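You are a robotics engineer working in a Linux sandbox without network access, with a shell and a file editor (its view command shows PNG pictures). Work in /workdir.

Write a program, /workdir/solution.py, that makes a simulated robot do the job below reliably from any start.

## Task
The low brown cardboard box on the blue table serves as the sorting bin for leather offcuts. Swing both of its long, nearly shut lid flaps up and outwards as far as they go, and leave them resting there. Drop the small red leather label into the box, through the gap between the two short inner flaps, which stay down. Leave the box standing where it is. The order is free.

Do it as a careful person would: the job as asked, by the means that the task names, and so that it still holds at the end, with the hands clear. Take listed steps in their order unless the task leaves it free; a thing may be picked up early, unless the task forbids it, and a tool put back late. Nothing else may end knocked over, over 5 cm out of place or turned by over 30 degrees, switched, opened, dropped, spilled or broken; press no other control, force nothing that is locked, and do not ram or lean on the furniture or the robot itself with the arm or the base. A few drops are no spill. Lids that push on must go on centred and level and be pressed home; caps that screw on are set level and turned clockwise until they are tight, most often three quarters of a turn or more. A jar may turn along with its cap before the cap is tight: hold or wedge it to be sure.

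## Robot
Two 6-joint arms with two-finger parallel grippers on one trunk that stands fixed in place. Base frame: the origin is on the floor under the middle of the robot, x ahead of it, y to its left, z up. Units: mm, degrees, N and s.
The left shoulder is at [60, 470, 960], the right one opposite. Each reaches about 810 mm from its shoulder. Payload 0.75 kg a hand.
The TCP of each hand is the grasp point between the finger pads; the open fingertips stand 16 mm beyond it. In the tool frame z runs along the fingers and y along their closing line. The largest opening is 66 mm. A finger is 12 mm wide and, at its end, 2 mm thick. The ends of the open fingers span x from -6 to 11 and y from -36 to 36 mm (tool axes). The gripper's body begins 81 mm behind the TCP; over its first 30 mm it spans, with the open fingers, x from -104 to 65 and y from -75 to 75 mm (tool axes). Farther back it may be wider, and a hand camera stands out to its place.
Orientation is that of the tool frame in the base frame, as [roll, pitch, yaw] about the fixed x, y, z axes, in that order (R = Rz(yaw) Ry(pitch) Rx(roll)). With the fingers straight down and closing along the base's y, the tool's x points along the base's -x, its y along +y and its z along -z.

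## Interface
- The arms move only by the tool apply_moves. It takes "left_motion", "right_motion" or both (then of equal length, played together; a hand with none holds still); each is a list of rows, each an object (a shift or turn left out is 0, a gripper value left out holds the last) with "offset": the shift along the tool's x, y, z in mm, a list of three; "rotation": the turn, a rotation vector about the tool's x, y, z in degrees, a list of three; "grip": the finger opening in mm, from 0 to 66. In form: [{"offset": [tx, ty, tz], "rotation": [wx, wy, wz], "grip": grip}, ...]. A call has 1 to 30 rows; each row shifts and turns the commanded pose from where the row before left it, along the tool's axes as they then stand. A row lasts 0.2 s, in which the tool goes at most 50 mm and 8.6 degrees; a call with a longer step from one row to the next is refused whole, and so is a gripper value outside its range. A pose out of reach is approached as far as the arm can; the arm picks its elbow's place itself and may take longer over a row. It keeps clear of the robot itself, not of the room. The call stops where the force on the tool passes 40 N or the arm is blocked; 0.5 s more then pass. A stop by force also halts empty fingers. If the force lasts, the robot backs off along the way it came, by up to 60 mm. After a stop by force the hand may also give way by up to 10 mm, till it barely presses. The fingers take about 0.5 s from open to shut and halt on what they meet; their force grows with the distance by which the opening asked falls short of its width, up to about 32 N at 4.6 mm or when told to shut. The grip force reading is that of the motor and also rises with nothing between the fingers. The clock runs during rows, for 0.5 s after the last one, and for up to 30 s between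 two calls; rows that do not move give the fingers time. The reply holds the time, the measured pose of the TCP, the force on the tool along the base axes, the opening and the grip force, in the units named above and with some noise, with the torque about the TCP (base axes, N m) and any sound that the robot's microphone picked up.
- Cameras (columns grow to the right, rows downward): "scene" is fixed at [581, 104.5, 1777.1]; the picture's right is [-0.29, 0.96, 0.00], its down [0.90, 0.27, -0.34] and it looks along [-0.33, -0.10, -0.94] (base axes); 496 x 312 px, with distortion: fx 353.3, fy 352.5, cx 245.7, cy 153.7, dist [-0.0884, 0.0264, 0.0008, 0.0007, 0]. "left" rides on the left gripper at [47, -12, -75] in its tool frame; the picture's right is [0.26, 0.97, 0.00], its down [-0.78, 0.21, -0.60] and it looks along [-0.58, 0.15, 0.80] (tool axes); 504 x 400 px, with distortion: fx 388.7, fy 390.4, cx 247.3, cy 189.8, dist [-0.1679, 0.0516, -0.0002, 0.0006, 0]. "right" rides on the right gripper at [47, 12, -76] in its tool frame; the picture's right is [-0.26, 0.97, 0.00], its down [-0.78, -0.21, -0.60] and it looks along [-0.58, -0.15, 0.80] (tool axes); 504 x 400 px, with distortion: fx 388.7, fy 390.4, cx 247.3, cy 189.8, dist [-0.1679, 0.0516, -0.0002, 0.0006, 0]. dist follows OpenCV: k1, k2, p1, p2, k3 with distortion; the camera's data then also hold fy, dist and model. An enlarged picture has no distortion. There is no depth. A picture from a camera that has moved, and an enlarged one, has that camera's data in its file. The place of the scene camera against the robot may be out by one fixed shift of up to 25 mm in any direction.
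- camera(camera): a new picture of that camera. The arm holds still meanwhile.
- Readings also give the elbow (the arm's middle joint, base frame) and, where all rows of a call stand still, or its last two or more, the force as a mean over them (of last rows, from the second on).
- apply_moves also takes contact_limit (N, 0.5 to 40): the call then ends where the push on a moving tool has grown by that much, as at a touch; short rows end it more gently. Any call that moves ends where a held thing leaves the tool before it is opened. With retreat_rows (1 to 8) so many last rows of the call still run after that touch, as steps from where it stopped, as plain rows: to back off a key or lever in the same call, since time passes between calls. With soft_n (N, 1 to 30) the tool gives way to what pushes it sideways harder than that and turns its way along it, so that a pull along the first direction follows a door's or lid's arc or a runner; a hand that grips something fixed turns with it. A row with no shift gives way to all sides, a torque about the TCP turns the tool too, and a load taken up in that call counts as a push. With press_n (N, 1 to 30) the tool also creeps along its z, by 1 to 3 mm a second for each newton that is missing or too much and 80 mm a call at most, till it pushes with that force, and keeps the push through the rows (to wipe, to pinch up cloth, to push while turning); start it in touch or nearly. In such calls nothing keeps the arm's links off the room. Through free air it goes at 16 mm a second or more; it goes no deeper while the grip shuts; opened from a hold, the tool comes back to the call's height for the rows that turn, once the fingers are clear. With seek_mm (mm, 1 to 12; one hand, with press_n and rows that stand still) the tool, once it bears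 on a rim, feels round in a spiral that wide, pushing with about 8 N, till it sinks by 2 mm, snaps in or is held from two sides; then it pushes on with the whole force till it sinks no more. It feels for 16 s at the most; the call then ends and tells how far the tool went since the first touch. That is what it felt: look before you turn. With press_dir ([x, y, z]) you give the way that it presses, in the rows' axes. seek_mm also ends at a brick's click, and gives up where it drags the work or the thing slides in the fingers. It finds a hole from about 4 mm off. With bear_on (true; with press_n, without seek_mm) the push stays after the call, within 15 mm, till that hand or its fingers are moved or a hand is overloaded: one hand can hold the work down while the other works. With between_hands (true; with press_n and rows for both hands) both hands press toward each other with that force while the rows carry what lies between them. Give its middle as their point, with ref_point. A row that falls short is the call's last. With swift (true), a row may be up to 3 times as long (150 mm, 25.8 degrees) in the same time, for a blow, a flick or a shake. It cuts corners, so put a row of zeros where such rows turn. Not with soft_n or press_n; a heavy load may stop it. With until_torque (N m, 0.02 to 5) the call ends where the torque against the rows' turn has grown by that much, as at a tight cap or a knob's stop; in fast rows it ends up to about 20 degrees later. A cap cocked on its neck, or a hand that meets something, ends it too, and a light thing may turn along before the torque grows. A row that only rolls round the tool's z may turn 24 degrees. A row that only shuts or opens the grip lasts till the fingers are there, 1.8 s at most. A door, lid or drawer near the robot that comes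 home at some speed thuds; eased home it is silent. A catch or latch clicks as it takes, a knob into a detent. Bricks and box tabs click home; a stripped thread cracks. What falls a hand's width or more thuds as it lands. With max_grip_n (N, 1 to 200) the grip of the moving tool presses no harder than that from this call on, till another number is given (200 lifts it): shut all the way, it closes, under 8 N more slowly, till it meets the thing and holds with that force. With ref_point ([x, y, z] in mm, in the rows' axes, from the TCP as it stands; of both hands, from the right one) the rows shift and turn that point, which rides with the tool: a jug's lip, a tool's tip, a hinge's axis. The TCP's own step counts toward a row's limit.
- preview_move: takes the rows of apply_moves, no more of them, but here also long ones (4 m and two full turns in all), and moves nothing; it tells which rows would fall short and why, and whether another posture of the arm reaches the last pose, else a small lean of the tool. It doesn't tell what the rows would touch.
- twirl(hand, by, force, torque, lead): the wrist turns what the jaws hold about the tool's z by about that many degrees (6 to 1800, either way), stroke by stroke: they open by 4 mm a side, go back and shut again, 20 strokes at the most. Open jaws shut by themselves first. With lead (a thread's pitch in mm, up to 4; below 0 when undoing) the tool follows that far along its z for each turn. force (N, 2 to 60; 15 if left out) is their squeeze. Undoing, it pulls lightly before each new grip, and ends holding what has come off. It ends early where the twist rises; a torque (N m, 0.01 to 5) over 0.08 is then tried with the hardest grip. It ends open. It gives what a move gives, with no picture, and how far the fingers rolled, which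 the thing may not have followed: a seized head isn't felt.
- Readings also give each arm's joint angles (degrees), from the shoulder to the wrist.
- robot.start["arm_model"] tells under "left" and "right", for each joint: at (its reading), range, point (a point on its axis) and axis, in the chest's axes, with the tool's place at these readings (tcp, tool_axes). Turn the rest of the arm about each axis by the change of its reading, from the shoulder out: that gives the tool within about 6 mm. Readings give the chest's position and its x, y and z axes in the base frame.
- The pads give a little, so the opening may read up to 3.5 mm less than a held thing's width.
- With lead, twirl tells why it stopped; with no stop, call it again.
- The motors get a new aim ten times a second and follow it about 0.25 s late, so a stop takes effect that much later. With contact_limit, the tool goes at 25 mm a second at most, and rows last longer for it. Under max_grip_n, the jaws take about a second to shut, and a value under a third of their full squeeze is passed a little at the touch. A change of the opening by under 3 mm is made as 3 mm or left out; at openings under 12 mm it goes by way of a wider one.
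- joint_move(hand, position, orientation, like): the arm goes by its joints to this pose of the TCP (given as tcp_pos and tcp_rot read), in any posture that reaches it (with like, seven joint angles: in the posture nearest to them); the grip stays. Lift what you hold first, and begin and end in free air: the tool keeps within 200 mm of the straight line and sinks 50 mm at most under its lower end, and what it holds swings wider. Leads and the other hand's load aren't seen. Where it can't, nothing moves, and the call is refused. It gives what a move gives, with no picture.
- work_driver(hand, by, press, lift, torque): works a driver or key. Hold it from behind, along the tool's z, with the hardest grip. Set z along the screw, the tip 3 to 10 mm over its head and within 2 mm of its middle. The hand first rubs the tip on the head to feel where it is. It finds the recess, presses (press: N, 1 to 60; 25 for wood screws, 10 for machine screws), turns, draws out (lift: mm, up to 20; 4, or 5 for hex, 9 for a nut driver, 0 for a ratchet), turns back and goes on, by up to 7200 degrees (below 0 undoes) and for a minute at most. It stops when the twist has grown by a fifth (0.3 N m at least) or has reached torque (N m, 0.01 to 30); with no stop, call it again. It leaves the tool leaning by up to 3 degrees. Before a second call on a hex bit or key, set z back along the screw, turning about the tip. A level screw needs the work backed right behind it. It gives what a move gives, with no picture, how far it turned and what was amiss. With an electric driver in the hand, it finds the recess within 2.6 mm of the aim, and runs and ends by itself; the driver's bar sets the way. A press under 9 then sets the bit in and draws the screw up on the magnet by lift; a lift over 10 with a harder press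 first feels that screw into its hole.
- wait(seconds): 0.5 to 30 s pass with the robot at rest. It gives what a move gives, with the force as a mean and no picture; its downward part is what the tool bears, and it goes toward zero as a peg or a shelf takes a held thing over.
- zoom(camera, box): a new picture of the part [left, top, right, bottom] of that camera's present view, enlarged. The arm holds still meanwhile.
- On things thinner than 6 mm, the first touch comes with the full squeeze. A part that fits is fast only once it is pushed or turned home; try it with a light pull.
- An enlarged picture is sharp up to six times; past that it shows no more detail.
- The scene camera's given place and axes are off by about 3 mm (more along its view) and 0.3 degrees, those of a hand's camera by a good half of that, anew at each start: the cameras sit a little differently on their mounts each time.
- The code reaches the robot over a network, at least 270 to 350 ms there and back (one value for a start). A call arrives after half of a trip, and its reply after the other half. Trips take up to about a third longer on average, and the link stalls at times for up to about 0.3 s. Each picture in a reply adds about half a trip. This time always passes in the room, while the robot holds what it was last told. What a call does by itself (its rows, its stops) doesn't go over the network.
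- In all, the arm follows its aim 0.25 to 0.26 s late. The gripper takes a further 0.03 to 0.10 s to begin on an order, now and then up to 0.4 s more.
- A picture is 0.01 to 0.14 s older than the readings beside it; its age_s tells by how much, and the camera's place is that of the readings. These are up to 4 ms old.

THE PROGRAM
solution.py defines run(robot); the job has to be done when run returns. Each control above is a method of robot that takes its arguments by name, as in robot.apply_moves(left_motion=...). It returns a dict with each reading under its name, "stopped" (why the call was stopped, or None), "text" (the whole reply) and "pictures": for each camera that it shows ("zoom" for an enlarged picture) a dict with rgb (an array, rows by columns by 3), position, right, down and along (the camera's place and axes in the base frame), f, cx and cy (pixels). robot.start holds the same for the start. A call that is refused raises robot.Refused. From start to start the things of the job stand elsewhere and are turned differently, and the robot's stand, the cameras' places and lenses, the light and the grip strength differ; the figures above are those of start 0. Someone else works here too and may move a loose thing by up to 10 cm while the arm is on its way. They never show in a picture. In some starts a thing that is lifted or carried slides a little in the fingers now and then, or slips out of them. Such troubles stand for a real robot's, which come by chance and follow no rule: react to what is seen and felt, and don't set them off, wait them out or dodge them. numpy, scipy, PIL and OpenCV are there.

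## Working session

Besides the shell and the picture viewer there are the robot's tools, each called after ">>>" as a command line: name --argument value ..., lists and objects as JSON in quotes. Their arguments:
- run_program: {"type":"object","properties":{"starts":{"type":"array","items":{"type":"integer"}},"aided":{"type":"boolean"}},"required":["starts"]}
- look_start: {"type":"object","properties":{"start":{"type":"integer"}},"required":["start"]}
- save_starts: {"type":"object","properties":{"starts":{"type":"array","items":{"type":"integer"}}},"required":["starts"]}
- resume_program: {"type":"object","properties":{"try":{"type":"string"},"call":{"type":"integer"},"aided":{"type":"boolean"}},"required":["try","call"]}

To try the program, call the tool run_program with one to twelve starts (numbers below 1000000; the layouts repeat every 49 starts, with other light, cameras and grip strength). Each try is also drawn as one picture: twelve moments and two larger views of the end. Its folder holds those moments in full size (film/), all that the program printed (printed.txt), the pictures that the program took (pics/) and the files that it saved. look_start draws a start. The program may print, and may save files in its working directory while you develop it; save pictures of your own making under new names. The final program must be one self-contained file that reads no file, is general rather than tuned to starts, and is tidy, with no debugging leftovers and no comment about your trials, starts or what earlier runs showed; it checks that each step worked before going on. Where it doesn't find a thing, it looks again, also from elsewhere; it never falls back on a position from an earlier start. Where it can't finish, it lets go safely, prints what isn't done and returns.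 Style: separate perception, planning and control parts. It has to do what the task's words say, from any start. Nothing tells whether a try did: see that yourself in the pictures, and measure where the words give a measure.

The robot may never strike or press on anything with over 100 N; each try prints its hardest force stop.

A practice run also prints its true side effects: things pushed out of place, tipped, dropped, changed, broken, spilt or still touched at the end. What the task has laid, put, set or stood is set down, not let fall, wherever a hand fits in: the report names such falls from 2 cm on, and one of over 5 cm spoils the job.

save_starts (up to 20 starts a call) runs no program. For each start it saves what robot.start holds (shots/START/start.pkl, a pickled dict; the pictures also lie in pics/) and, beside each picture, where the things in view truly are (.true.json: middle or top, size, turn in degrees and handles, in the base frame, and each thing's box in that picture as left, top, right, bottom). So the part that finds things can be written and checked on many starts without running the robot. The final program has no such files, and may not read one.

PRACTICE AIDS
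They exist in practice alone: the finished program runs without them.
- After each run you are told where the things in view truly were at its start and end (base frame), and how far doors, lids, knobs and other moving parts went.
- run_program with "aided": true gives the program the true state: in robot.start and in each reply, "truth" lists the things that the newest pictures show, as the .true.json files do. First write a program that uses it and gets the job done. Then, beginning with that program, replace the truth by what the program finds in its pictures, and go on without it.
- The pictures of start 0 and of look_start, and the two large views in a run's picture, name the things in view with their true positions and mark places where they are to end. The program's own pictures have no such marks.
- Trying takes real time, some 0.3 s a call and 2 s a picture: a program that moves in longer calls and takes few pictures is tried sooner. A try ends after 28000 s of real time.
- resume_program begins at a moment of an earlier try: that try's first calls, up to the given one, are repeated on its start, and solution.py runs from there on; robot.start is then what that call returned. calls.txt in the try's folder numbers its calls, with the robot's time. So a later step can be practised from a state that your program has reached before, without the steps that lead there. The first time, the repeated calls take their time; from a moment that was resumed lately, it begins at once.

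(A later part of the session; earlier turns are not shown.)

```bash
cd /workdir && cat x3.py spy.py dev.py pics.py t_scene.py t_plan.py t_drift.py
```

```text
def tbox(T):
    b=T['cardboard box']; return Box(np.array([*b['centre'][:2],820.]),b['yaw'],{LEFT:T['cardboard box back flap']['now'],RIGHT:T['cardboard box front flap']['now']})
def sight(arm,thing,sigma,reach):
    p=arm.picture()
    if isinstance(thing,Label) and reach>20:
        c=[footprint(p.on_level(px,thing.foot[2]+2,arm.error)) for px in blobs(p,Label,200)]
        m,a,b,yaw=min(c,key=lambda c:abs(c[1]-54)+abs(c[2]-36))
        thing=Label(np.r_[m,thing.foot[2]],thing.yaw+(yaw-thing.yaw+90)%180-90); reach=12
    f=OutlineFit(p,thing,arm.error,sigma).solve(reach); arm.error=f.error
    note('  fit',f.thing.values(),'err',f.error,'sp',f.spread,'%.2f %d'%(f.support,f.count))
    return f.thing
def st(arm,pose,what): note(what,'miss',arm.pose.position-pose.position,rotvec(arm.pose.axes@pose.axes.T),'gap',arm.gap,'F',SPY.log[-1].get(arm.name+'_ft_force'),'lag',(arm.lag*10).round().astype(int).tolist())
def flap(arm,box,side):
    c,sw,*_=plan_swing(arm.kin,box,side); note(c,sw)
    arm.travel(sw.watching(box,arm.kin,120),box,grip=OPEN)
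    box=sight(arm,box,[15,15,15,.4,1,1,3,3,3],60)
    p=sw.entering(box,-45); arm.move(p); st(arm,p,'-45'); box=sight(arm,box,[5,5,5,.3,1,1,1.5,1.5,1.5],20)
    p=sw.entering(box,-15); arm.move(p,within=3); st(arm,p,'-15'); box=sight(arm,box,[4,4,4,.3,1,1,1,1,1],12)
    p=sw.entering(box,25); arm.move(sw.entering(box,-10),p,pace=12); st(arm,p,'in')
    arm.move(*[sw.on_arc(box,a) for a in np.arange(box.flaps[side]-6,0,8)],pace=15); note(SPY.state())
    arm.move(*[sw.on_arc(box,a) for a in np.arange(0,47,9)],pace=15); note(SPY.state())
    for a in range(48,62,2):
        p=sw.on_arc(box,a); arm.move(p,pace=10); note(a,arm.pose.position-p.position,SPY.state()); zoomat(arm.robot,box.at([0,0,100]),280)
    arm.move(sw.on_arc(box,48),sw.on_arc(box,35),sw.leaving(box),pace=15); note(SPY.state())
    return box.with_flap(side,60)
def zoomat(robot,X,w):
    c=robot.start['pictures']['scene']; h=w*312/496
    d=X-c['position']; u=c['cx']+c['f']*d@c['right']/(d@c['along']); v=c['cy']+c['f']*d@c['down']/(d@c['along'])
    u=np.clip(u,w/2,496-w/2); v=np.clip(v,h/2,312-h/2)
    return robot.zoom(camera='scene',box=[int(u-w/2),int(v-h/2),int(u+w/2),int(v+h/2)])
def run(robot):
    T=robot.truth; box=tbox(T); l=T['red leather label']; label=Label(np.array([*l['centre'][:2],820.]),l['yaw'])
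    a,b=Arm(robot,RIGHT),Arm(robot,LEFT)
    b.travel(Pose(np.array([355,522,1150.]),DOWN),box)
    b.reset_command(); st(b,b.command,'reset')
    box=flap(a,box,LEFT)
    c,g,*_=plan_grasp(a.kin,box,label); note(c,g)
    a.travel(g.hovering(label,a.kin,120),box)
    label=sight(a,label,[20,20,20,10,3,3,3],60)
    p=g.hovering(label,a.kin,45); a.move(p,grip=g.opening); st(a,p,'45'); label=sight(a,label,[6,6,6,3,2,2,2],12)
    p=g.hovering(label,a.kin,12); a.move(p,within=2,pace=15); st(a,p,'12'); label=sight(a,label,[4,4,4,2,1,1,1],12)
    p=g.hovering(label,a.kin,8); a.move(p,pace=5); st(a,p,8); a.touch_down(21); st(a,g.pose(label),'touch'); note([(r['right_tcp_pos'][2],r['right_ft_force'][2]) for r in SPY.log[-6:] if 'time' in r])
    sight(a,label,[4,4,4,2,1,1,1],12)
    a.grip(0,max_grip_n=10); note('gap',a.gap,SPY.log[-1]['right_gripper_force'],SPY.state()); a.picture()
    a.move(g.hovering(label,a.kin,12),g.hovering(label,a.kin,60),pace=15); note('gap',a.gap,SPY.state()); a.picture()
    R=plan_release(a.kin,box,g.held(label),g.width); note(R[0],R[1].spot,R[2:]); r=R[1]
    a.travel(r.hovering(box,90),box); box=sight(a,box,[10,10,10,.4,1,1,3,3,3],40); note('gap',a.gap,SPY.state())
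    p=r.pose(box); a.move(p,within=2,pace=15); st(a,p,'drop'); box=sight(a,box,[4,4,4,.3,1,1,1,1,1],12); note('gap',a.gap,SPY.state())
    zoomat(robot,box.at([0,0,100]),280)
    a.grip(min(g.width+12,OPEN)); a.picture(); note(SPY.state())
    a.move(r.hovering(box,60)); a.picture()
    box=flap(a,box,RIGHT)
    a.travel(Pose(np.array([355,-522,1150.]),DOWN),box); zoomat(robot,box.at([0,0,100]),280)


# ---- development wrapper (not part of the final program) ----
import pickle as _pickle
np.set_printoptions(precision=1, suppress=True, linewidth=250)
class _Spy:
    def __init__(s, robot):
        s._r=robot; s.log=[robot.start]; s.start=robot.start; s.Refused=robot.Refused; s.truth={}; s.n=0; s.up(robot.start)
    def up(s,r):
        for t in r.get('truth',None) or []: s.truth[t['name']]=t
    def __getattr__(s,name):
        f=getattr(s._r,name)
        def call(**kw):
            r=f(**kw); s.n+=1; r=dict(r); r['call']=(name,kw); s.log.append(r); s.up(r); return r
        return call
    def state(s):
        T=s.truth
        if 'cardboard box' not in T: return ''
        b=T['cardboard box']; l=T.get('red leather label',{})
        return f"box {b['centre']} {b['yaw']} tilt {b.get('tilt')} L {T['cardboard box back flap']['now']} R {T['cardboard box front flap']['now']} lab {l.get('centre')} {l.get('yaw')} {l.get('tilt')}"
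SPY=None
def note(*a): print(f'[{SPY.n}]',*a)
_run=run
def run(robot):
    global SPY
    SPY=_Spy(robot)
    try: _run(SPY)
    finally: _pickle.dump(SPY.log,open('log.pkl','wb'))
import pickle,json,numpy as np,cv2
from scipy.spatial.transform import Rotation as Rot
def start(s): return pickle.load(open(f'shots/{s}/start.pkl','rb'))
def truth(s):
    T={}
    for c in ['scene','left','right']:
        for t in json.load(open(f'shots/{s}/pics/000_{c}.true.json'))['things']: T.setdefault(t['name'],t)
    return T
def loadpic(path):
    p=json.load(open(path+'.json'))
    for k in ['position','right','down','along','dist']:
        if k in p: p[k]=np.array(p[k],float)
    p['rgb']=cv2.imread(path+'.png')[...,::-1].copy(); return p
def proj(p,X):
    X=np.atleast_2d(X)-p['position']; z=X@p['along']; x=X@p['right']/z; y=X@p['down']/z
    if 'dist' in p:
        k1,k2,p1,p2,k3=p['dist']; r2=x*x+y*y; g=1+k1*r2+k2*r2*r2
        x,y=x*g+2*p1*x*y+p2*(r2+2*x*x),y*g+p1*(r2+2*y*y)+2*p2*x*y
    return np.c_[p['cx']+p['f']*x,p['cy']+p.get('fy',p['f'])*y]
def Rz(a): return Rot.from_euler('z',a,degrees=True).as_matrix()
def boxedges(T):
    b=T['cardboard box']; R=Rz(b['yaw']); c=np.array([*b['centre'][:2],820.]); E=[]
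    def loop(P): 
        for i in range(len(P)): E.append((c+R@np.array(P[i]),c+R@np.array(P[(i+1)%len(P)])))
    for z in (0,92): loop([(154,124,z),(-154,124,z),(-154,-124,z),(154,-124,z)])
    for s,n in ((-1,'front'),(1,'back')):
        a=np.radians(T[f'cardboard box {n} flap']['now']); y=s*(122+121*np.sin(a)); z=97+121*np.cos(a)
        loop([(152,s*122,97),(-152,s*122,97),(-152,y,z),(152,y,z)])
    for s in (-1,1): E.append((c+R@[s*30,-120,93],c+R@[s*30,120,93]))
    return E
def draw(p,E,k=2):
    im=cv2.resize(p['rgb'][...,::-1],None,fx=k,fy=k,interpolation=cv2.INTER_CUBIC)
    for a,b in E:
        P=proj(p,np.linspace(a,b,30)); cv2.polylines(im,[((P+.5)*k-.5).round().astype(np.int32)],False,(0,255,0),1)
    return im
def grid(ims,n,path):
    h=max(i.shape[0] for i in ims); w=max(i.shape[1] for i in ims)
    ims=[cv2.copyMakeBorder(i,0,h-i.shape[0],0,w-i.shape[1],cv2.BORDER_CONSTANT) for i in ims]
    while len(ims)%n: ims.append(ims[0]*0)
    cv2.imwrite(path,np.vstack([np.hstack(ims[i:i+n]) for i in range(0,len(ims),n)]))
from dev import *
import glob,sys
d=glob.glob('runs/%s*'%sys.argv[1])[0]
fs=sorted(glob.glob(d+'/pics/*.png'))[3:]
if len(sys.argv)>2: fs=eval('fs[%s]'%sys.argv[2]) if ',' not in sys.argv[2] else [fs[i] for i in eval(sys.argv[2])]
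k=float(sys.argv[3]) if len(sys.argv)>3 else .75
ims=[]
for f in fs:
    im=cv2.resize(cv2.imread(f),None,fx=k,fy=k,interpolation=cv2.INTER_AREA if k<1 else cv2.INTER_CUBIC); cv2.putText(im,f.split('/')[-1][:-4],(5,18),0,.55,(0,255,255),1); ims.append(im)
grid(ims,min(len(ims),int(3.1/k)),'tmp/a.png')
import sys,time
from dev import *
exec(open('src/a_head.py').read()+open('src/b_see.py').read())
np.set_printoptions(precision=1,suppress=True,linewidth=200)
def show(pic,fit,k=2):
    im=cv2.resize(pic.rgb[...,::-1].astype(np.uint8),None,fx=k,fy=k,interpolation=cv2.INTER_CUBIC)
    o=OutlineFit(pic,fit.thing,fit.error,np.ones(len(fit.spread))); i,px,n=o.outline(o.prior); off,f,ov=o.colour_edges(px,n,1)
    i2,px2,n2=o.rims(o.prior); off2,f2=o.shade_edges(px2,n2,1); px=np.vstack([px,px2]); off=np.r_[off,off2]; f=np.r_[f,f2]; ov=np.r_[ov,f2]
    for p,a,b,c in zip(px,off,f,ov):
        if abs(p).max()<5000: cv2.circle(im,tuple(((p+.5)*k-.5).round().astype(int)),1,(0,255,0) if b and abs(a)<1.5 else (0,0,255) if c else (255,255,0),-1)
    return im
def tbox(T):
    b=T['cardboard box']; return Box(np.array([*b['centre'][:2],820.]),b['yaw'],{LEFT:T['cardboard box back flap']['now'],RIGHT:T['cardboard box front flap']['now']})
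if __name__=='__main__':
    ims=[]
    for s in range(60):
        st=start(s); T=truth(s); tb=tbox(T); pic=Picture(st['pictures']['scene']); t=time.time()
        px=blobs(pic,Box)[0]; m,a,b,yaw=footprint(pic.on_level(px,930))
        f=OutlineFit(pic,Box(np.r_[m,820],yaw,{LEFT:-60,RIGHT:-60}),np.zeros(3),[30,30,30,15,1,1,.3,.3,.3]).solve(8)
        out=f'{s} {a:.0f} {b:.0f} {f.thing.values()-tb.values()} {f.support:.2f} {f.seen:.2f} t={time.time()-t:.2f}'
        for c in ('left','right'):
            p=Picture(st['pictures'][c],np.array(st[c+'_tcp_pos']))
            g=OutlineFit(p,f.thing,np.zeros(3),[15,15,15,.5,1,1,3,3,3]).solve(60)
            if g.seen>.2: out+=f' | {c[0]} {(g.thing.values()-tb.values())[:3]} {g.error} sp {g.spread[:3]} {g.support:.2f} {g.seen:.2f}'
            if s in (0,1,4,6): ims.append(show(p,g,1))
        if s in (0,1,4,6): ims.append(show(pic,f,1))
        if s<30 or f.support<.8: print(out)
    grid(ims,3,'tmp/a.png')
import time
from dev import *
exec(open('src/a_head.py').read()+open('src/b_see.py').read()+open('src/c_plan.py').read())
np.set_printoptions(precision=0,suppress=True,linewidth=200)
def tbox(T):
    b=T['cardboard box']; return Box(np.array([*b['centre'][:2],820.]),b['yaw'],{LEFT:T['cardboard box back flap']['now'],RIGHT:T['cardboard box front flap']['now']})
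def tlab(T):
    l=T['red leather label']; return Label(np.array([*l['centre'][:2],820.]),l['yaw'])
st=start(1); K={s:Kinematics(s,st['arm_model'][NAME[s]],st['chest position']) for s in (LEFT,RIGHT)}
if __name__=='__main__':
  print(vars(K[1]))
  for n in range(49):
    T=truth(n); b=tbox(T); l=tlab(T); t=time.time()
    out=f'{n:2d} {b.foot[:2]} w{-b.local(l.foot)[1]-124:4.0f}'
    b1=b.with_flap(LEFT,60); b2=b1.with_flap(RIGHT,60)
    for s,bb in ((LEFT,b),(RIGHT,b1)):
        out+=' | '+NAME[s][0].upper()
        for a in (LEFT,RIGHT):
            c,sw,m,r=plan_swing(K[a],bb,s); out+=f' {c:3.0f}'
    for bb in (b1,b2):
        c,g,m,r=plan_grasp(K[RIGHT],bb,l); out+=f' | g {c:3.0f} h{g.heading:3.0f} l{g.lean:3.0f} r{r:3.0f}'
        if bb is b1: g1=g
    for bb in (b1,b2):
        R=plan_release(K[RIGHT],bb,g1.held(l),g1.width)
        out+=f' | d {R[0]:3.0f}'+(f' y{R[1].spot[1]:3.0f} h{R[1].spot[2]-DECK:2.0f} m{R[2]:2.0f} r{R[3]:2.0f} s{R[4]:2.0f} v{R[5]:2.0f}' if R[1] else '')
    print(out,'%.1f'%(time.time()-t))
from t_scene import *
np.set_printoptions(precision=2,suppress=True,linewidth=200)
def offs(pic,box,side):
    o=OutlineFit(pic,box,np.zeros(3),np.ones(9)); index,normals,offsets,found,_=o.match(o.prior,1)
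    P=o.points(o.prior); out=np.full(len(P),np.nan); keep=found&(side*box.local(P[index])[:,1]<90)
    out[index[keep]]=(offsets*np.linalg.norm(P[index]-pic.position,axis=1)/pic.focal[0])[keep]; return out
for d in sys.argv[1:]:
    L=pickle.load(open(d+'/log.pkl','rb')); ref=None; print(d)
    for i,r in enumerate(L):
        if 'zoom' not in r['pictures']:
            if r['pictures']: ref=None
            continue
        T={t['name']:t for t in r['truth']}
        if 'cardboard box back flap' not in T or 'cardboard box front flap' not in T: continue
        tb=tbox(T); pic=Picture(r['pictures']['zoom']); side=RIGHT if tb.flaps[RIGHT]>0 else LEFT
        if ref is None:
            f=OutlineFit(pic,tb,np.zeros(3),[20,20,20,2,6,6,.3,.3,.3]).solve(20); ref=offs(pic,f.thing,side); print('  ref',f.thing.values()-tb.values(),f.count,'%.2f'%f.support,f.spread[4:6]); continue
        dd=offs(pic,f.thing,side)-ref; dd=dd[np.isfinite(dd)]; sm=np.abs(np.median(sliding_window_view(dd,9),axis=1))
        g=OutlineFit(pic,f.thing,f.error,[3,3,3,1,6,6,.1,.1,.1]).solve()
        print('    ',i,tb.flaps[side],T['cardboard box']['centre'],len(dd),np.percentile(abs(dd),[50,75,90]),np.percentile(sm,[75,90]),(g.thing.values()-f.thing.values())[:4],'%.1f'%g.thing.flaps[side])
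```

```bash
cd /workdir && ls runs runs/010* | head -40; cat runs/010_start37/printed.txt 2>/dev/null | cut -c1-220 | head -70
```

```text
runs:
004_start1
005_start10
006_start1
007_start1
008_start4
009_start13
009_start37
010_start15
010_start35
010_start37

runs/010_start15:
calls.txt
film
film.png
log.pkl
pics
printed.txt
solution.py

runs/010_start35:
calls.txt
film
film.png
log.pkl
pics
printed.txt
solution.py

runs/010_start37:
calls.txt
film
film.png
log.pkl
pics
printed.txt
solution.py
[2] reset miss [-0.3  0.5 -0.3] [ 0.1  0.1 -0. ] gap 66.0 F [-1.9, -0.1, 3.7] lag [[0, -4, -10, -4, 4, -2], [2, 20, 6, 5, 5, 4]]
[2] 5.768702424657083 Swing(side=1, place=np.float64(-65.0), first_lean=np.float64(30.0), first_pitch=np.float64(0.0), last_lean=np.float64(40.0), last_pitch=np.float64(0.0))
[4]   fit [ 469.4 -154.   821.8   -0.   -60.2  -60.1] err [-2.6 -2.7  1.9] sp [1.4 1.1 1.  0.4 0.2 0.4 0.2 0.3 0.4] 1.00 157
[5] -45 miss [-1.3 -1.7  1.7] [-0.1 -0.4 -0.3] gap 66.0 F [2.1, -0.4, 6.4] lag [[-1, -10, 0, -2, -5, -4], [-1, 14, 6, 5, 2, 3]]
[6]   fit [ 471.  -154.1  822.1   -0.1  -60.3  -59.9] err [-2.6 -2.7  2.7] sp [0.6 0.6 0.8 0.3 0.2 0.3 0.2 0.2 0.3] 0.97 126
[8] -15 miss [ 2.   1.2 -1.8] [-0.  -0.2  0.1] gap 66.0 F [10.6, 4.6, 0.3] lag [[-3, -3, -3, -1, -5, -1], [-1, 18, 3, 4, 4, 1]]
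[9]   fit [ 471.3 -154.2  822.    -0.1  -60.4  -59.8] err [-2.4 -2.7  2.8] sp [0.6 0.8 0.9 0.3 0.4 0.6 0.3 0.2 0.3] 0.95 102
[10] in miss [0.1 0.1 3.4] [ 0.2 -0.3  0. ] gap 66.0 F [-5.6, -6.0, 1.8] lag [[-2, -6, -3, -1, -5, -1], [-1, 18, 2, 4, 4, 1]]
[11] box [470.0, -154.0, 866.0] 0.0 tilt 0 L -2.0 R -60.3 lab [433.0, -322.0, 821.0] 19.0 0
[12] box [470.0, -154.0, 866.0] 0.0 tilt 0 L 49.1 R -60.4 lab [433.0, -322.0, 821.0] 19.0 0
[13] 48 [0.5 0.2 2.1] box [470.0, -154.0, 866.0] 0.0 tilt 0 L 50.8 R -60.4 lab [433.0, -322.0, 821.0] 19.0 0
[15] 50 [ 0.5  1.  -1.4] box [470.0, -154.0, 866.0] 0.0 tilt 0 L 54.6 R -60.4 lab [433.0, -322.0, 821.0] 19.0 0
[17] 52 [ 0.   0.  -0.9] box [470.0, -154.0, 866.0] 0.0 tilt 0 L 55.9 R -60.4 lab [433.0, -322.0, 821.0] 19.0 0
[19] 54 [-0.1 -1.7 -0.1] box [470.0, -154.0, 866.0] 0.0 tilt 0 L 57.1 R -60.5 lab [433.0, -322.0, 821.0] 19.0 0
[21] 56 [-0.2 -0.7 -1.2] box [470.0, -154.0, 866.0] 0.0 tilt 0 L 60.0 R -60.5 lab [433.0, -322.0, 821.0] 19.0 0
[23] 58 [0.8 0.5 1.8] box [469.0, -152.0, 866.0] -1.0 tilt 0 L 60.0 R -60.5 lab [433.0, -322.0, 821.0] 19.0 0
[25] 60 [1.1 0.7 3.4] box [469.0, -151.0, 868.0] -1.0 tilt 1 L 60.0 R -60.5 lab [433.0, -322.0, 821.0] 19.0 0
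[27] box [469.0, -151.0, 866.0] -1.0 tilt 0 L 60.0 R -60.6 lab [433.0, -322.0, 821.0] 19.0 0
[27] 37.858631515402124 Grasp(heading=np.float64(90.0), lean=np.float64(25.0))
[30]   fit [ 437.  -317.7  825.1   18.5] err [-0.6 -0.4  2.9] sp [4.8 1.1 1.7 3.  0.7 1.  2.8] 1.00 100
[31] 45 miss [3.9 4.3 4. ] [ 0.6 -0.6  0.3] gap 66.0 F [2.7, -0.5, 5.8] lag [[-1, 0, -8, 4, 0, -5], [-1, 15, 2, 5, 9, 1]]
[32]   fit [ 436.7 -320.1  822.7   18.3] err [-1.1 -0.8  2.9] sp [1.1 0.5 0.5 1.7 0.5 0.8 1.7] 1.00 100
[33] 12 miss [-1.4 -0.2  0.1] [-0.3 -0.3 -0.1] gap 66.0 F [3.3, -0.3, 4.9] lag [[-1, -5, -3, 2, 0, -4], [0, 15, 2, 5, 4, 1]]
[34]   fit [ 436.7 -321.5  821.8   18.1] err [-1.5 -1.   3. ] sp [0.3 0.2 0.3 1.  0.4 0.5 0.9] 1.00 100
[35] 8 miss [-2.5  1.7 -1.1] [-0.1  0.1  0.3] gap 66.0 F [-9.2, -1.0, 3.8] lag [[-1, -5, -3, 2, -1, -4], [3, 15, 6, 5, 4, 0]]
[39] touch miss [-1.4  1.2  3.8] [0.2 0.2 0.3] gap 66.0 F [-3.7, -0.1, 0.1] lag [[-1, -5, -3, 2, -1, -4], [3, 15, 6, 5, 4, 0]]
[39] [(845.5, 3.8), (843.5, 4.2), (842.4, 7.0), (842.4, 13.0), (842.4, 0.1)]
[40]   fit [ 437.2 -321.6  822.2   18.2] err [-1.5 -1.2  2.9] sp [0.3 0.3 0.4 1.  0.5 0.5 0.9] 1.00 79
[42] gap 53.1 10.2 box [469.0, -151.0, 866.0] -1.0 tilt 0 L 60.0 R -60.6 lab [431.0, -322.0, 821.0] 20.0 0
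[44] gap 53.1 box [469.0, -151.0, 866.0] -1.0 tilt 0 L 60.0 R -60.6 lab [439.0, -362.0, 857.0] 19.0 0
[45] 11.09231603284559 [  0.  60. 110.] (np.float64(36.73036177476272), np.float64(21.3206030878581), np.float64(14.60951094193015), np.float64(4.397863717755643))
[47]   fit [ 467.8 -149.7  815.8   -0.1   60.   -59.9] err [-2.3 -1.   3.2] sp [2.  2.7 2.3 0.4 1.  1.  1.3 1.  0.7] 0.79 27
[47] gap 53.1 box [469.0, -151.0, 866.0] -1.0 tilt 0 L 60.0 R -60.6 lab [456.0, -84.0, 1021.0] 80.0 58
[49] drop miss [ 0.9 -0.2 -1.1] [ 0.4 -0.2 -0.2] gap 53.1 F [2.0, 2.4, 5.4] lag [[-1, -4, -4, 0, 0, 1], [1, 18, -1, 1, 2, 1]]
[50]   fit [ 469.4 -149.7  814.7   -0.1   60.   -59.9] err [-2.  -1.   3.8] sp [0.7 4.  0.7 0.3 1.  1.  0.9 1.  0.5] 0.86 18
[50] gap 53.1 box [469.0, -151.0, 866.0] -1.0 tilt 0 L 60.0 R -60.6 lab [473.0, -85.0, 929.0] 81.0 57
[53] box [469.0, -151.0, 866.0] -1.0 tilt 0 L 60.0 R -60.6 lab [491.0, -103.0, 827.0] 90.0 0
[55] 12.049483113171908 Swing(side=-1, place=np.float64(-65.0), first_lean=np.float64(20.0), first_pitch=np.float64(20.0), last_lean=np.float64(25.0), last_pitch=np.float64(0.0))
[58]   fit [ 468.4 -153.7  814.4   -0.1   60.   -60.1] err [-1.8 -2.1  2.7] sp [1.3 3.  3.7 0.4 1.  0.5 0.3 0.4 0.5] 0.98 128
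[59] -45 miss [-3.5 -1.3 -0.1] [-0.1  0.4  0.2] gap 66.0 F [1.9, 2.6, 7.1] lag [[0, -9, -1, -1, 1, -4], [2, 20, 4, 1, 2, 2]]
[60]   fit [ 467.3 -154.5  814.5   -0.1   60.   -60.1] err [-2.4 -1.9  3.4] sp [0.7 1.3 1.9 0.3 1.  0.4 0.3 0.3 0.4] 0.97 99
[62] -15 miss [ 1.1 -1.6 -1.1] [-0.2  0.1  0.1] gap 66.0 F [0.0, 2.7, 6.3] lag [[0, -9, -1, -1, 1, -2], [1, 15, 4, 2, 4, -1]]
[63]   fit [ 466.9 -154.6  814.8   -0.2   60.   -60.2] err [-2.5 -1.8  3.7] sp [0.8 1.  1.5 0.3 1.  0.4 0.3 0.3 0.3] 0.97 94
[64] in miss [0.5 2.5 0.6] [0.2 0.2 0.2] gap 66.0 F [11.2, 15.9, 1.6] lag [[0, -9, -7, -1, 1, -5], [1, 19, 4, 5, 6, -1]]
[65] box [469.0, -153.0, 866.0] 0.0 tilt 0 L 60.0 R -0.6 lab [490.0, -105.0, 827.0] 91.0 0
[66] box [469.0, -153.0, 866.0] 0.0 tilt 0 L 60.0 R 49.4 lab [490.0, -105.0, 827.0] 91.0 0
[67] 48 [ 0.  -0.8 -0.7] box [469.0, -153.0, 866.0] 0.0 tilt 0 L 60.0 R 51.8 lab [490.0, -105.0, 827.0] 91.0 0
[69] 50 [ 0.6 -0.4  0.3] box [469.0, -153.0, 866.0] 0.0 tilt 0 L 60.0 R 53.0 lab [490.0, -105.0, 827.0] 91.0 0
[71] 52 [-0.2  0.2 -0.6] box [469.0, -153.0, 866.0] 0.0 tilt 0 L 60.0 R 55.1 lab [490.0, -105.0, 827.0] 91.0 0
[73] 54 [-0.5 -0.1 -0.6] box [469.0, -153.0, 866.0] 0.0 tilt 0 L 60.0 R 57.2 lab [490.0, -105.0, 827.0] 91.0 0
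[75] 56 [-0.  -0.4  0.9] box [469.0, -153.0, 866.0] 0.0 tilt 0 L 60.0 R 58.6 lab [490.0, -105.0, 827.0] 91.0 0
[77] 58 [ 0.1 -0.3  0.8] box [469.0, -153.0, 867.0] 0.0 tilt 0 L 60.0 R 60.0 lab [490.0, -105.0, 828.0] 91.0 0
[79] 60 [0.2 0.  1.8] box [469.0, -154.0, 869.0] 0.0 tilt 1 L 60.0 R 60.0 lab [490.0, -105.0, 831.0] 91.0 1
[81] box [469.0, -153.0, 866.0] 0.0 tilt 0 L 60.0 R 60.0 lab [490.0, -105.0, 827.0] 91.0 0
```

View /workdir/start0/pics/000_scene.png

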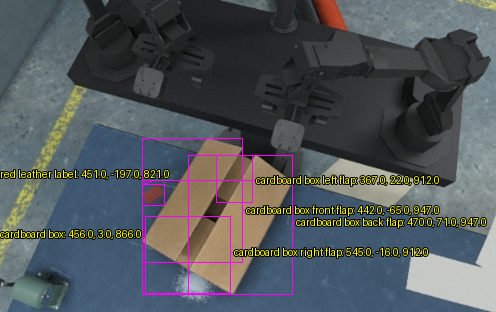

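```bash
cd /workdir && python pics.py 010_start37 0,1,2,10,11,12,13,14,15,16,17,18,19,20,21,22 0.75; ls runs/010_start37/pics | grep png | tr '\n' ' '; head -5 runs/010_start37/calls.txt; tail -3 runs/010_start37/calls.txt
```

```text
000_left.png 000_right.png 000_scene.png 005_right.png 007_right.png 011_right.png 017_zoom.png 019_zoom.png 022_zoom.png 024_zoom.png 026_zoom.png 028_zoom.png 031_zoom.png 036_right.png 038_right.png 041_right.png 048_right.png 051_right.png 054_right.png 057_right.png 060_right.png 061_zoom.png 064_right.png 066_right.png 070_right.png 072_right.png 076_right.png 082_zoom.png 085_zoom.png 087_zoom.png 089_zoom.png 091_zoom.png 094_zoom.png 096_zoom.png 100_zoom.png 1 1.7 s apply_moves
2 2.8 s joint_move
3 5.3 s apply_moves
4 5.7 s camera
5 7.6 s apply_moves
81 106.6 s apply_moves
82 109.4 s apply_moves
83 109.8 s zoom
```

View /workdir/tmp/a.png

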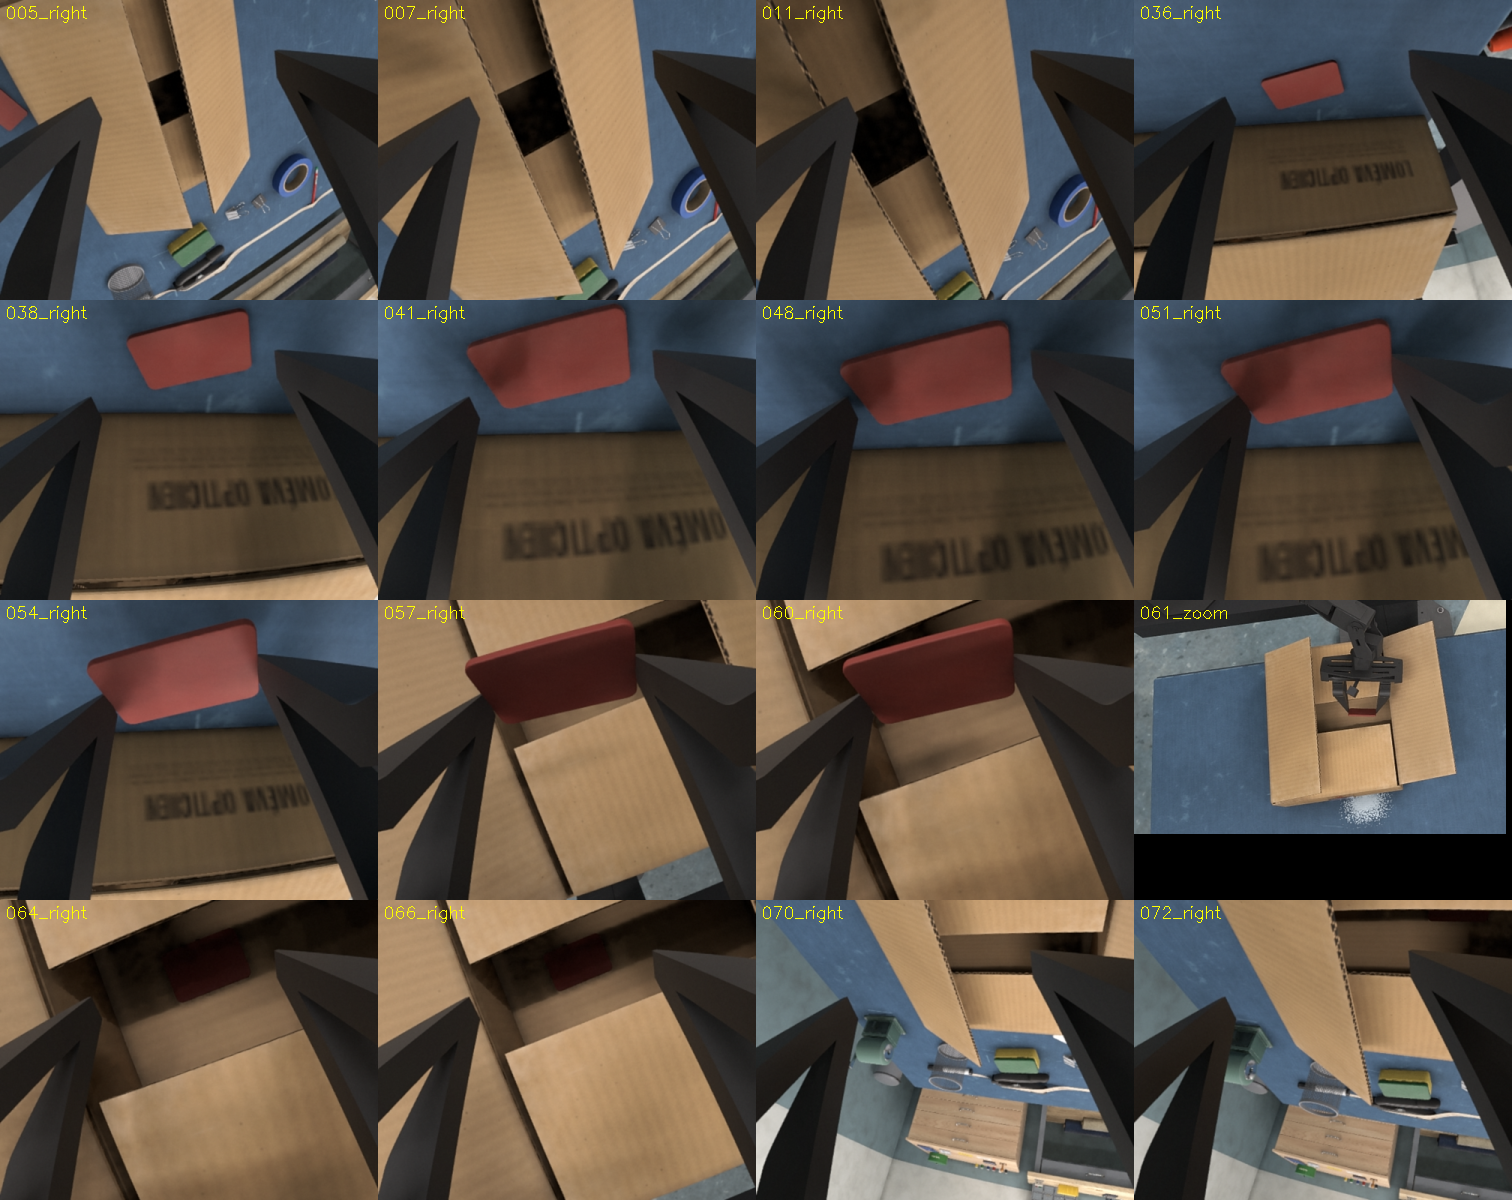

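```bash
cd /workdir && python t_plan.py | cut -c1-200
```

```text
{'side': 1, 'shoulder': array([ 60., 470., 960.]), 'upper': np.float64(305.86274699609953), 'fore': np.float64(299.97454892040423), 'hand': np.float64(199.80843325545595), 'crook': np.float64(11.22461
 0 [456.   3.] w  73 | L  18 inf | R   9 inf | g  22 h270 l -5 r 25 | g inf h  0 l-40 r-29 | d  43 y 80 h46 m19 r21 s15 v94 | d   7 y-20 h10 m25 r20 s14 v15 3.1
 1 [470.  17.] w 186 | L  28  17 | R  12  36 | g   0 h  0 l  0 r 83 | g  27 h270 l-15 r 31 | d  24 y 60 h34 m17 r18 s13 v11 | d   9 y-20 h10 m23 r20 s12 v 7 2.8
 2 [470.  26.] w  76 | L  24  27 | R  11  44 | g  10 h180 l-10 r 25 | g inf h  0 l-40 r-68 | d  30 y 60 h34 m14 r17 s15 v35 | d   8 y-20 h10 m19 r21 s12 v 7 2.9
 3 [ 520. -135.] w  58 | L inf   7 | R inf  15 | g  32 h 90 l 20 r 25 | g inf h  0 l-40 r-53 | d  11 y 60 h16 m30 r22 s13 v17 | d   5 y  0 h10 m18 r22 s14 v18 3.1
 4 [ 469. -162.] w  50 | L inf   6 | R inf  15 | g  37 h 90 l-25 r 26 | g inf h  0 l-40 r-35 | d  13 y 60 h16 m37 r21 s12 v13 | d   5 y  0 h10 m30 r23 s13 v28 3.1
 5 [500.  45.] w 144 | L  28 inf | R  13  41 | g   0 h  0 l  0 r 71 | g  32 h  0 l-30 r 22 | d  43 y 80 h24 m11 r18 s12 v83 | d  12 y  0 h16 m24 r18 s13 v11 2.5
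 6 [512. -45.] w 142 | L  29  18 | R  22  54 | g   0 h  0 l  0 r 70 | g  32 h  0 l-30 r 22 | d  24 y 60 h34 m20 r18 s13 v11 | d   8 y  0 h10 m28 r20 s12 v 7 2.8
 7 [484.  76.] w 217 | L  18 inf | R   7 inf | g   0 h  0 l  0 r 83 | g   5 h180 l -5 r 31 | d  62 y 40 h60 m16 r15 s10 v76 | d  13 y-20 h16 m26 r18 s13 v11 2.4
 8 [557. 100.] w 223 | L  18 inf | R  11 inf | g   0 h  0 l  0 r 83 | g   2 h180 l  0 r 22 | d inf y-80 h10 m13 r-88 s15 v87 | d  26 y-60 h34 m18 r20 s11 v35 1.8
 9 [520. -19.] w  53 | L inf  16 | R inf  31 | g  32 h270 l-20 r 24 | g inf h  0 l-40 r-35 | d  31 y 60 h34 m16 r20 s12 v53 | d   6 y  0 h10 m23 r21 s13 v15 2.7
10 [468.   1.] w 162 | L  28  15 | R  15  33 | g   0 h  0 l  0 r 60 | g  20 h180 l-20 r 26 | d  21 y 60 h34 m17 r21 s14 v22 | d   8 y  0 h10 m23 r20 s12 v 7 3.2
11 [470.   7.] w 224 | L  28  15 | R  13  33 | g   0 h  0 l  0 r 83 | g   0 h  0 l  0 r 30 | d  24 y 60 h34 m22 r18 s13 v11 | d   8 y  0 h10 m20 r20 s12 v 7 3.0
12 [507.  31.] w  90 | L  17 inf | R  10 inf | g  14 h180 l-10 r 20 | g inf h  0 l-40 r-31 | d  45 y 40 h60 m18 r15 s11 v17 | d  13 y-20 h16 m25 r23 s11 v 4 2.4
13 [470. -95.] w 133 | L inf   7 | R inf  15 | g   0 h  0 l  0 r 38 | g  35 h180 l-35 r 26 | d  12 y 60 h10 m17 r20 s12 v10 | d   7 y  0 h10 m21 r21 s12 v18 2.8
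14 [520.   9.] w  49 | L  28  35 | R  21  35 | g  35 h270 l-20 r 21 | g inf h  0 l-40 r-34 | d  40 y 80 h46 m16 r19 s19 v68 | d   7 y-20 h10 m19 r21 s13 v15 2.5
15 [ 470. -143.] w 157 | L inf   6 | R inf  14 | g   0 h  0 l  0 r 55 | g  26 h180 l-25 r 22 | d  10 y 60 h10 m32 r20 s12 v10 | d   7 y  0 h10 m22 r22 s12 v28 3.0
16 [465.  49.] w 114 | L  39  18 | R  11  22 | g   0 h180 l  0 r 52 | g  46 h180 l-40 r 20 | d  29 y 60 h46 m19 r18 s14 v20 | d  11 y-20 h16 m20 r22 s12 v 4 2.7
17 [470. -58.] w  92 | L inf   7 | R inf  18 | g   9 h  0 l  5 r 21 | g inf h  0 l-40 r-33 | d  14 y 60 h16 m19 r22 s12 v 7 | d   7 y  0 h10 m25 r21 s12 v10 2.9
18 [ 481. -114.] w  63 | L inf   6 | R inf  16 | g  15 h180 l-15 r 28 | g inf h  0 l-40 r-68 | d  10 y 60 h10 m18 r21 s12 v10 | d   7 y  0 h10 m23 r23 s12 v18 3.3
19 [463.  44.] w  67 | L  27  21 | R   9  33 | g  15 h  0 l-15 r 28 | g inf h  0 l-40 r-14 | d  31 y 60 h34 m14 r17 s14 v35 | d  12 y  0 h24 m30 r23 s13 v26 2.9
20 [ 520. -168.] w  92 | L inf   6 | R inf  11 | g   0 h  0 l  0 r 25 | g inf h  0 l-40 r -2 | d  11 y 60 h10 m18 r20 s12 v10 | d   7 y  0 h10 m21 r21 s12 v18 2.7
21 [461.  88.] w 176 | L  14 inf | R   6 inf | g   0 h  0 l  0 r 83 | g  28 h 90 l-15 r 22 | d  64 y 40 h60 m14 r15 s10 v76 | d  12 y-20 h16 m17 r22 s12 v 4 2.1
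22 [470.  35.] w 176 | L  19 inf | R  10 inf | g   0 h  0 l  0 r 83 | g  15 h  0 l-15 r 27 | d  32 y 60 h46 m15 r18 s14 v20 | d  10 y  0 h16 m25 r22 s12 v 4 2.5
23 [520. -44.] w 147 | L inf  12 | R inf  19 | g   0 h180 l  0 r 71 | g  42 h 90 l-30 r 32 | d  20 y 60 h34 m22 r21 s14 v22 | d   9 y-20 h10 m21 r20 s12 v 7 2.6
24 [520. -24.] w 235 | L inf  14 | R inf  25 | g   0 h  0 l  0 r 83 | g   0 h  0 l  0 r 36 | d  25 y 60 h34 m16 r18 s13 v11 | d  10 y  0 h16 m26 r22 s12 v 4 2.7
25 [518. -74.] w  99 | L inf  10 | R inf  18 | g   0 h180 l  0 r 26 | g inf h  0 l-40 r-14 | d  16 y 60 h24 m20 r22 s13 v13 | d   8 y  0 h10 m27 r20 s12 v 7 2.9
26 [470. -44.] w  52 | L inf   9 | R inf  18 | g  26 h  0 l 25 r 23 | g inf h  0 l-40 r-61 | d  16 y 60 h24 m19 r20 s13 v27 | d   8 y  0 h10 m34 r18 s13 v 7 2.9
27 [551.  69.] w 172 | L  32 inf | R  17 inf | g   0 h  0 l  0 r 83 | g  24 h  0 l-20 r 26 | d  76 y 80 h60 m 5 r19 s17 v99 | d  14 y  0 h24 m18 r20 s15 v29 2.4
28 [470. -51.] w 182 | L inf   9 | R inf  18 | g   0 h  0 l  0 r 83 | g  15 h  0 l-15 r 25 | d  15 y 60 h24 m20 r22 s14 v27 | d   7 y  0 h10 m23 r20 s12 v10 3.0
29 [ 520. -140.] w 127 | L inf   7 | R inf  15 | g   0 h  0 l  0 r 28 | g  46 h180 l-40 r 20 | d  12 y 40 h16 m22 r20 s13 v29 | d   7 y  0 h10 m27 r20 s12 v10 3.0
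30 [ 520. -105.] w  69 | L inf   7 | R inf  15 | g  27 h 90 l-15 r 29 | g inf h  0 l-40 r-35 | d  11 y 60 h16 m19 r21 s13 v13 | d   5 y  0 h10 m39 r21 s13 v15 2.9
31 [451. -52.] w 193 | L inf   7 | R inf  18 | g   0 h  0 l  0 r 83 | g  10 h  0 l-10 r 27 | d  13 y 60 h16 m24 r22 s12 v 7 | d   7 y  0 h10 m29 r20 s12 v10 3.0
32 [520. -48.] w  69 | L inf  11 | R inf  19 | g  15 h180 l-10 r 20 | g inf h  0 l-40 r-68 | d  21 y 60 h24 m22 r18 s15 v40 | d   8 y-20 h10 m21 r21 s12 v 7 2.8
33 [470. -70.] w 221 | L inf   7 | R inf  18 | g   0 h180 l  0 r 83 | g   0 h180 l  0 r 31 | d  13 y 60 h16 m24 r22 s12 v 7 | d   7 y  0 h10 m29 r20 s12 v10 3.0
34 [451.   4.] w 215 | L  18  22 | R   9 inf | g   0 h  0 l  0 r 83 | g   0 h  0 l  0 r 31 | d  25 y 60 h34 m15 r20 s12 v 4 | d   8 y  0 h10 m32 r20 s12 v 7 3.0
35 [520. -14.] w  46 | L  47  17 | R inf  33 | g  49 h 90 l-30 r 20 | g inf h  0 l-40 r-54 | d  32 y 80 h34 m16 r18 s15 v58 | d   7 y  0 h10 m20 r22 s12 v15 2.7
36 [480.  38.] w 116 | L  26 inf | R  11  44 | g   0 h  0 l  0 r 24 | g  57 h180 l-40 r 17 | d  33 y 60 h46 m13 r18 s14 v20 | d  10 y  0 h16 m18 r22 s12 v 4 2.4
37 [ 470. -154.] w  44 | L inf   6 | R inf  12 | g  37 h 90 l 25 r 25 | g inf h  0 l-40 r-34 | d  11 y 60 h16 m37 r21 s15 v 4 | d   5 y  0 h10 m24 r23 s13 v28 2.7
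38 [470.  35.] w 130 | L  19 inf | R  10 inf | g   0 h180 l  0 r 47 | g  75 h 90 l-40 r 14 | d  32 y 60 h46 m15 r18 s14 v20 | d  10 y  0 h16 m25 r22 s12 v 4 2.5
39 [478. -69.] w  54 | L inf   7 | R inf  15 | g  33 h270 l-20 r 23 | g inf h  0 l-40 r-37 | d  12 y 60 h16 m25 r21 s13 v13 | d   6 y  0 h10 m40 r21 s13 v15 2.7
40 [ 470. -133.] w 131 | L inf   6 | R inf  15 | g   0 h180 l  0 r 54 | g  47 h 90 l-35 r 30 | d  10 y 60 h10 m30 r20 s12 v10 | d   7 y  0 h10 m32 r21 s12 v18 2.9
41 [470.  11.] w 108 | L  28  17 | R  14  33 | g   0 h180 l  0 r 32 | g  99 h 90 l-40 r 10 | d  24 y 60 h34 m20 r18 s13 v11 | d   9 y  0 h10 m18 r20 s12 v 7 3.0
42 [520. -67.] w 223 | L inf   9 | R inf  18 | g   0 h  0 l  0 r 83 | g   3 h  0 l  0 r 21 | d  16 y 60 h24 m18 r22 s13 v13 | d   8 y  0 h10 m22 r20 s12 v 7 3.3
43 [500.  64.] w 125 | L  27 inf | R  11  51 | g   0 h  0 l  0 r 48 | g  48 h 90 l-35 r 23 | d  43 y 40 h60 m18 r17 s10 v21 | d  12 y  0 h24 m26 r23 s14 v20 2.6
44 [531. -19.] w 190 | L  29 inf | R  21 inf | g   0 h  0 l  0 r 83 | g  13 h180 l-10 r 21 | d  31 y 60 h46 m15 r18 s14 v20 | d  10 y  0 h16 m24 r22 s12 v 4 2.5
45 [570.   4.] w 132 | L  40 inf | R inf  44 | g   0 h  0 l  0 r 30 | g  35 h180 l-35 r 28 | d  44 y 40 h60 m16 r17 s10 v21 | d  12 y  0 h24 m24 r23 s14 v20 2.4
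46 [470. -46.] w  85 | L inf   9 | R inf  18 | g  16 h  0 l 15 r 22 | g inf h  0 l-40 r-36 | d  17 y 60 h24 m20 r19 s13 v15 | d   7 y  0 h10 m22 r20 s12 v10 2.9
47 [518. -45.] w 130 | L inf  10 | R inf  16 | g   0 h180 l  0 r 54 | g  48 h 90 l-35 r 22 | d  15 y 60 h24 m18 r22 s14 v27 | d  10 y  0 h16 m25 r22 s12 v 4 2.8
48 [570.  16.] w  58 | L  30 inf | R  37 inf | g  20 h  0 l-20 r 26 | g inf h  0 l-40 r-14 | d  62 y 40 h60 m12 r15 s13 v76 | d  12 y  0 h24 m19 r23 s13 v24 2.1
```

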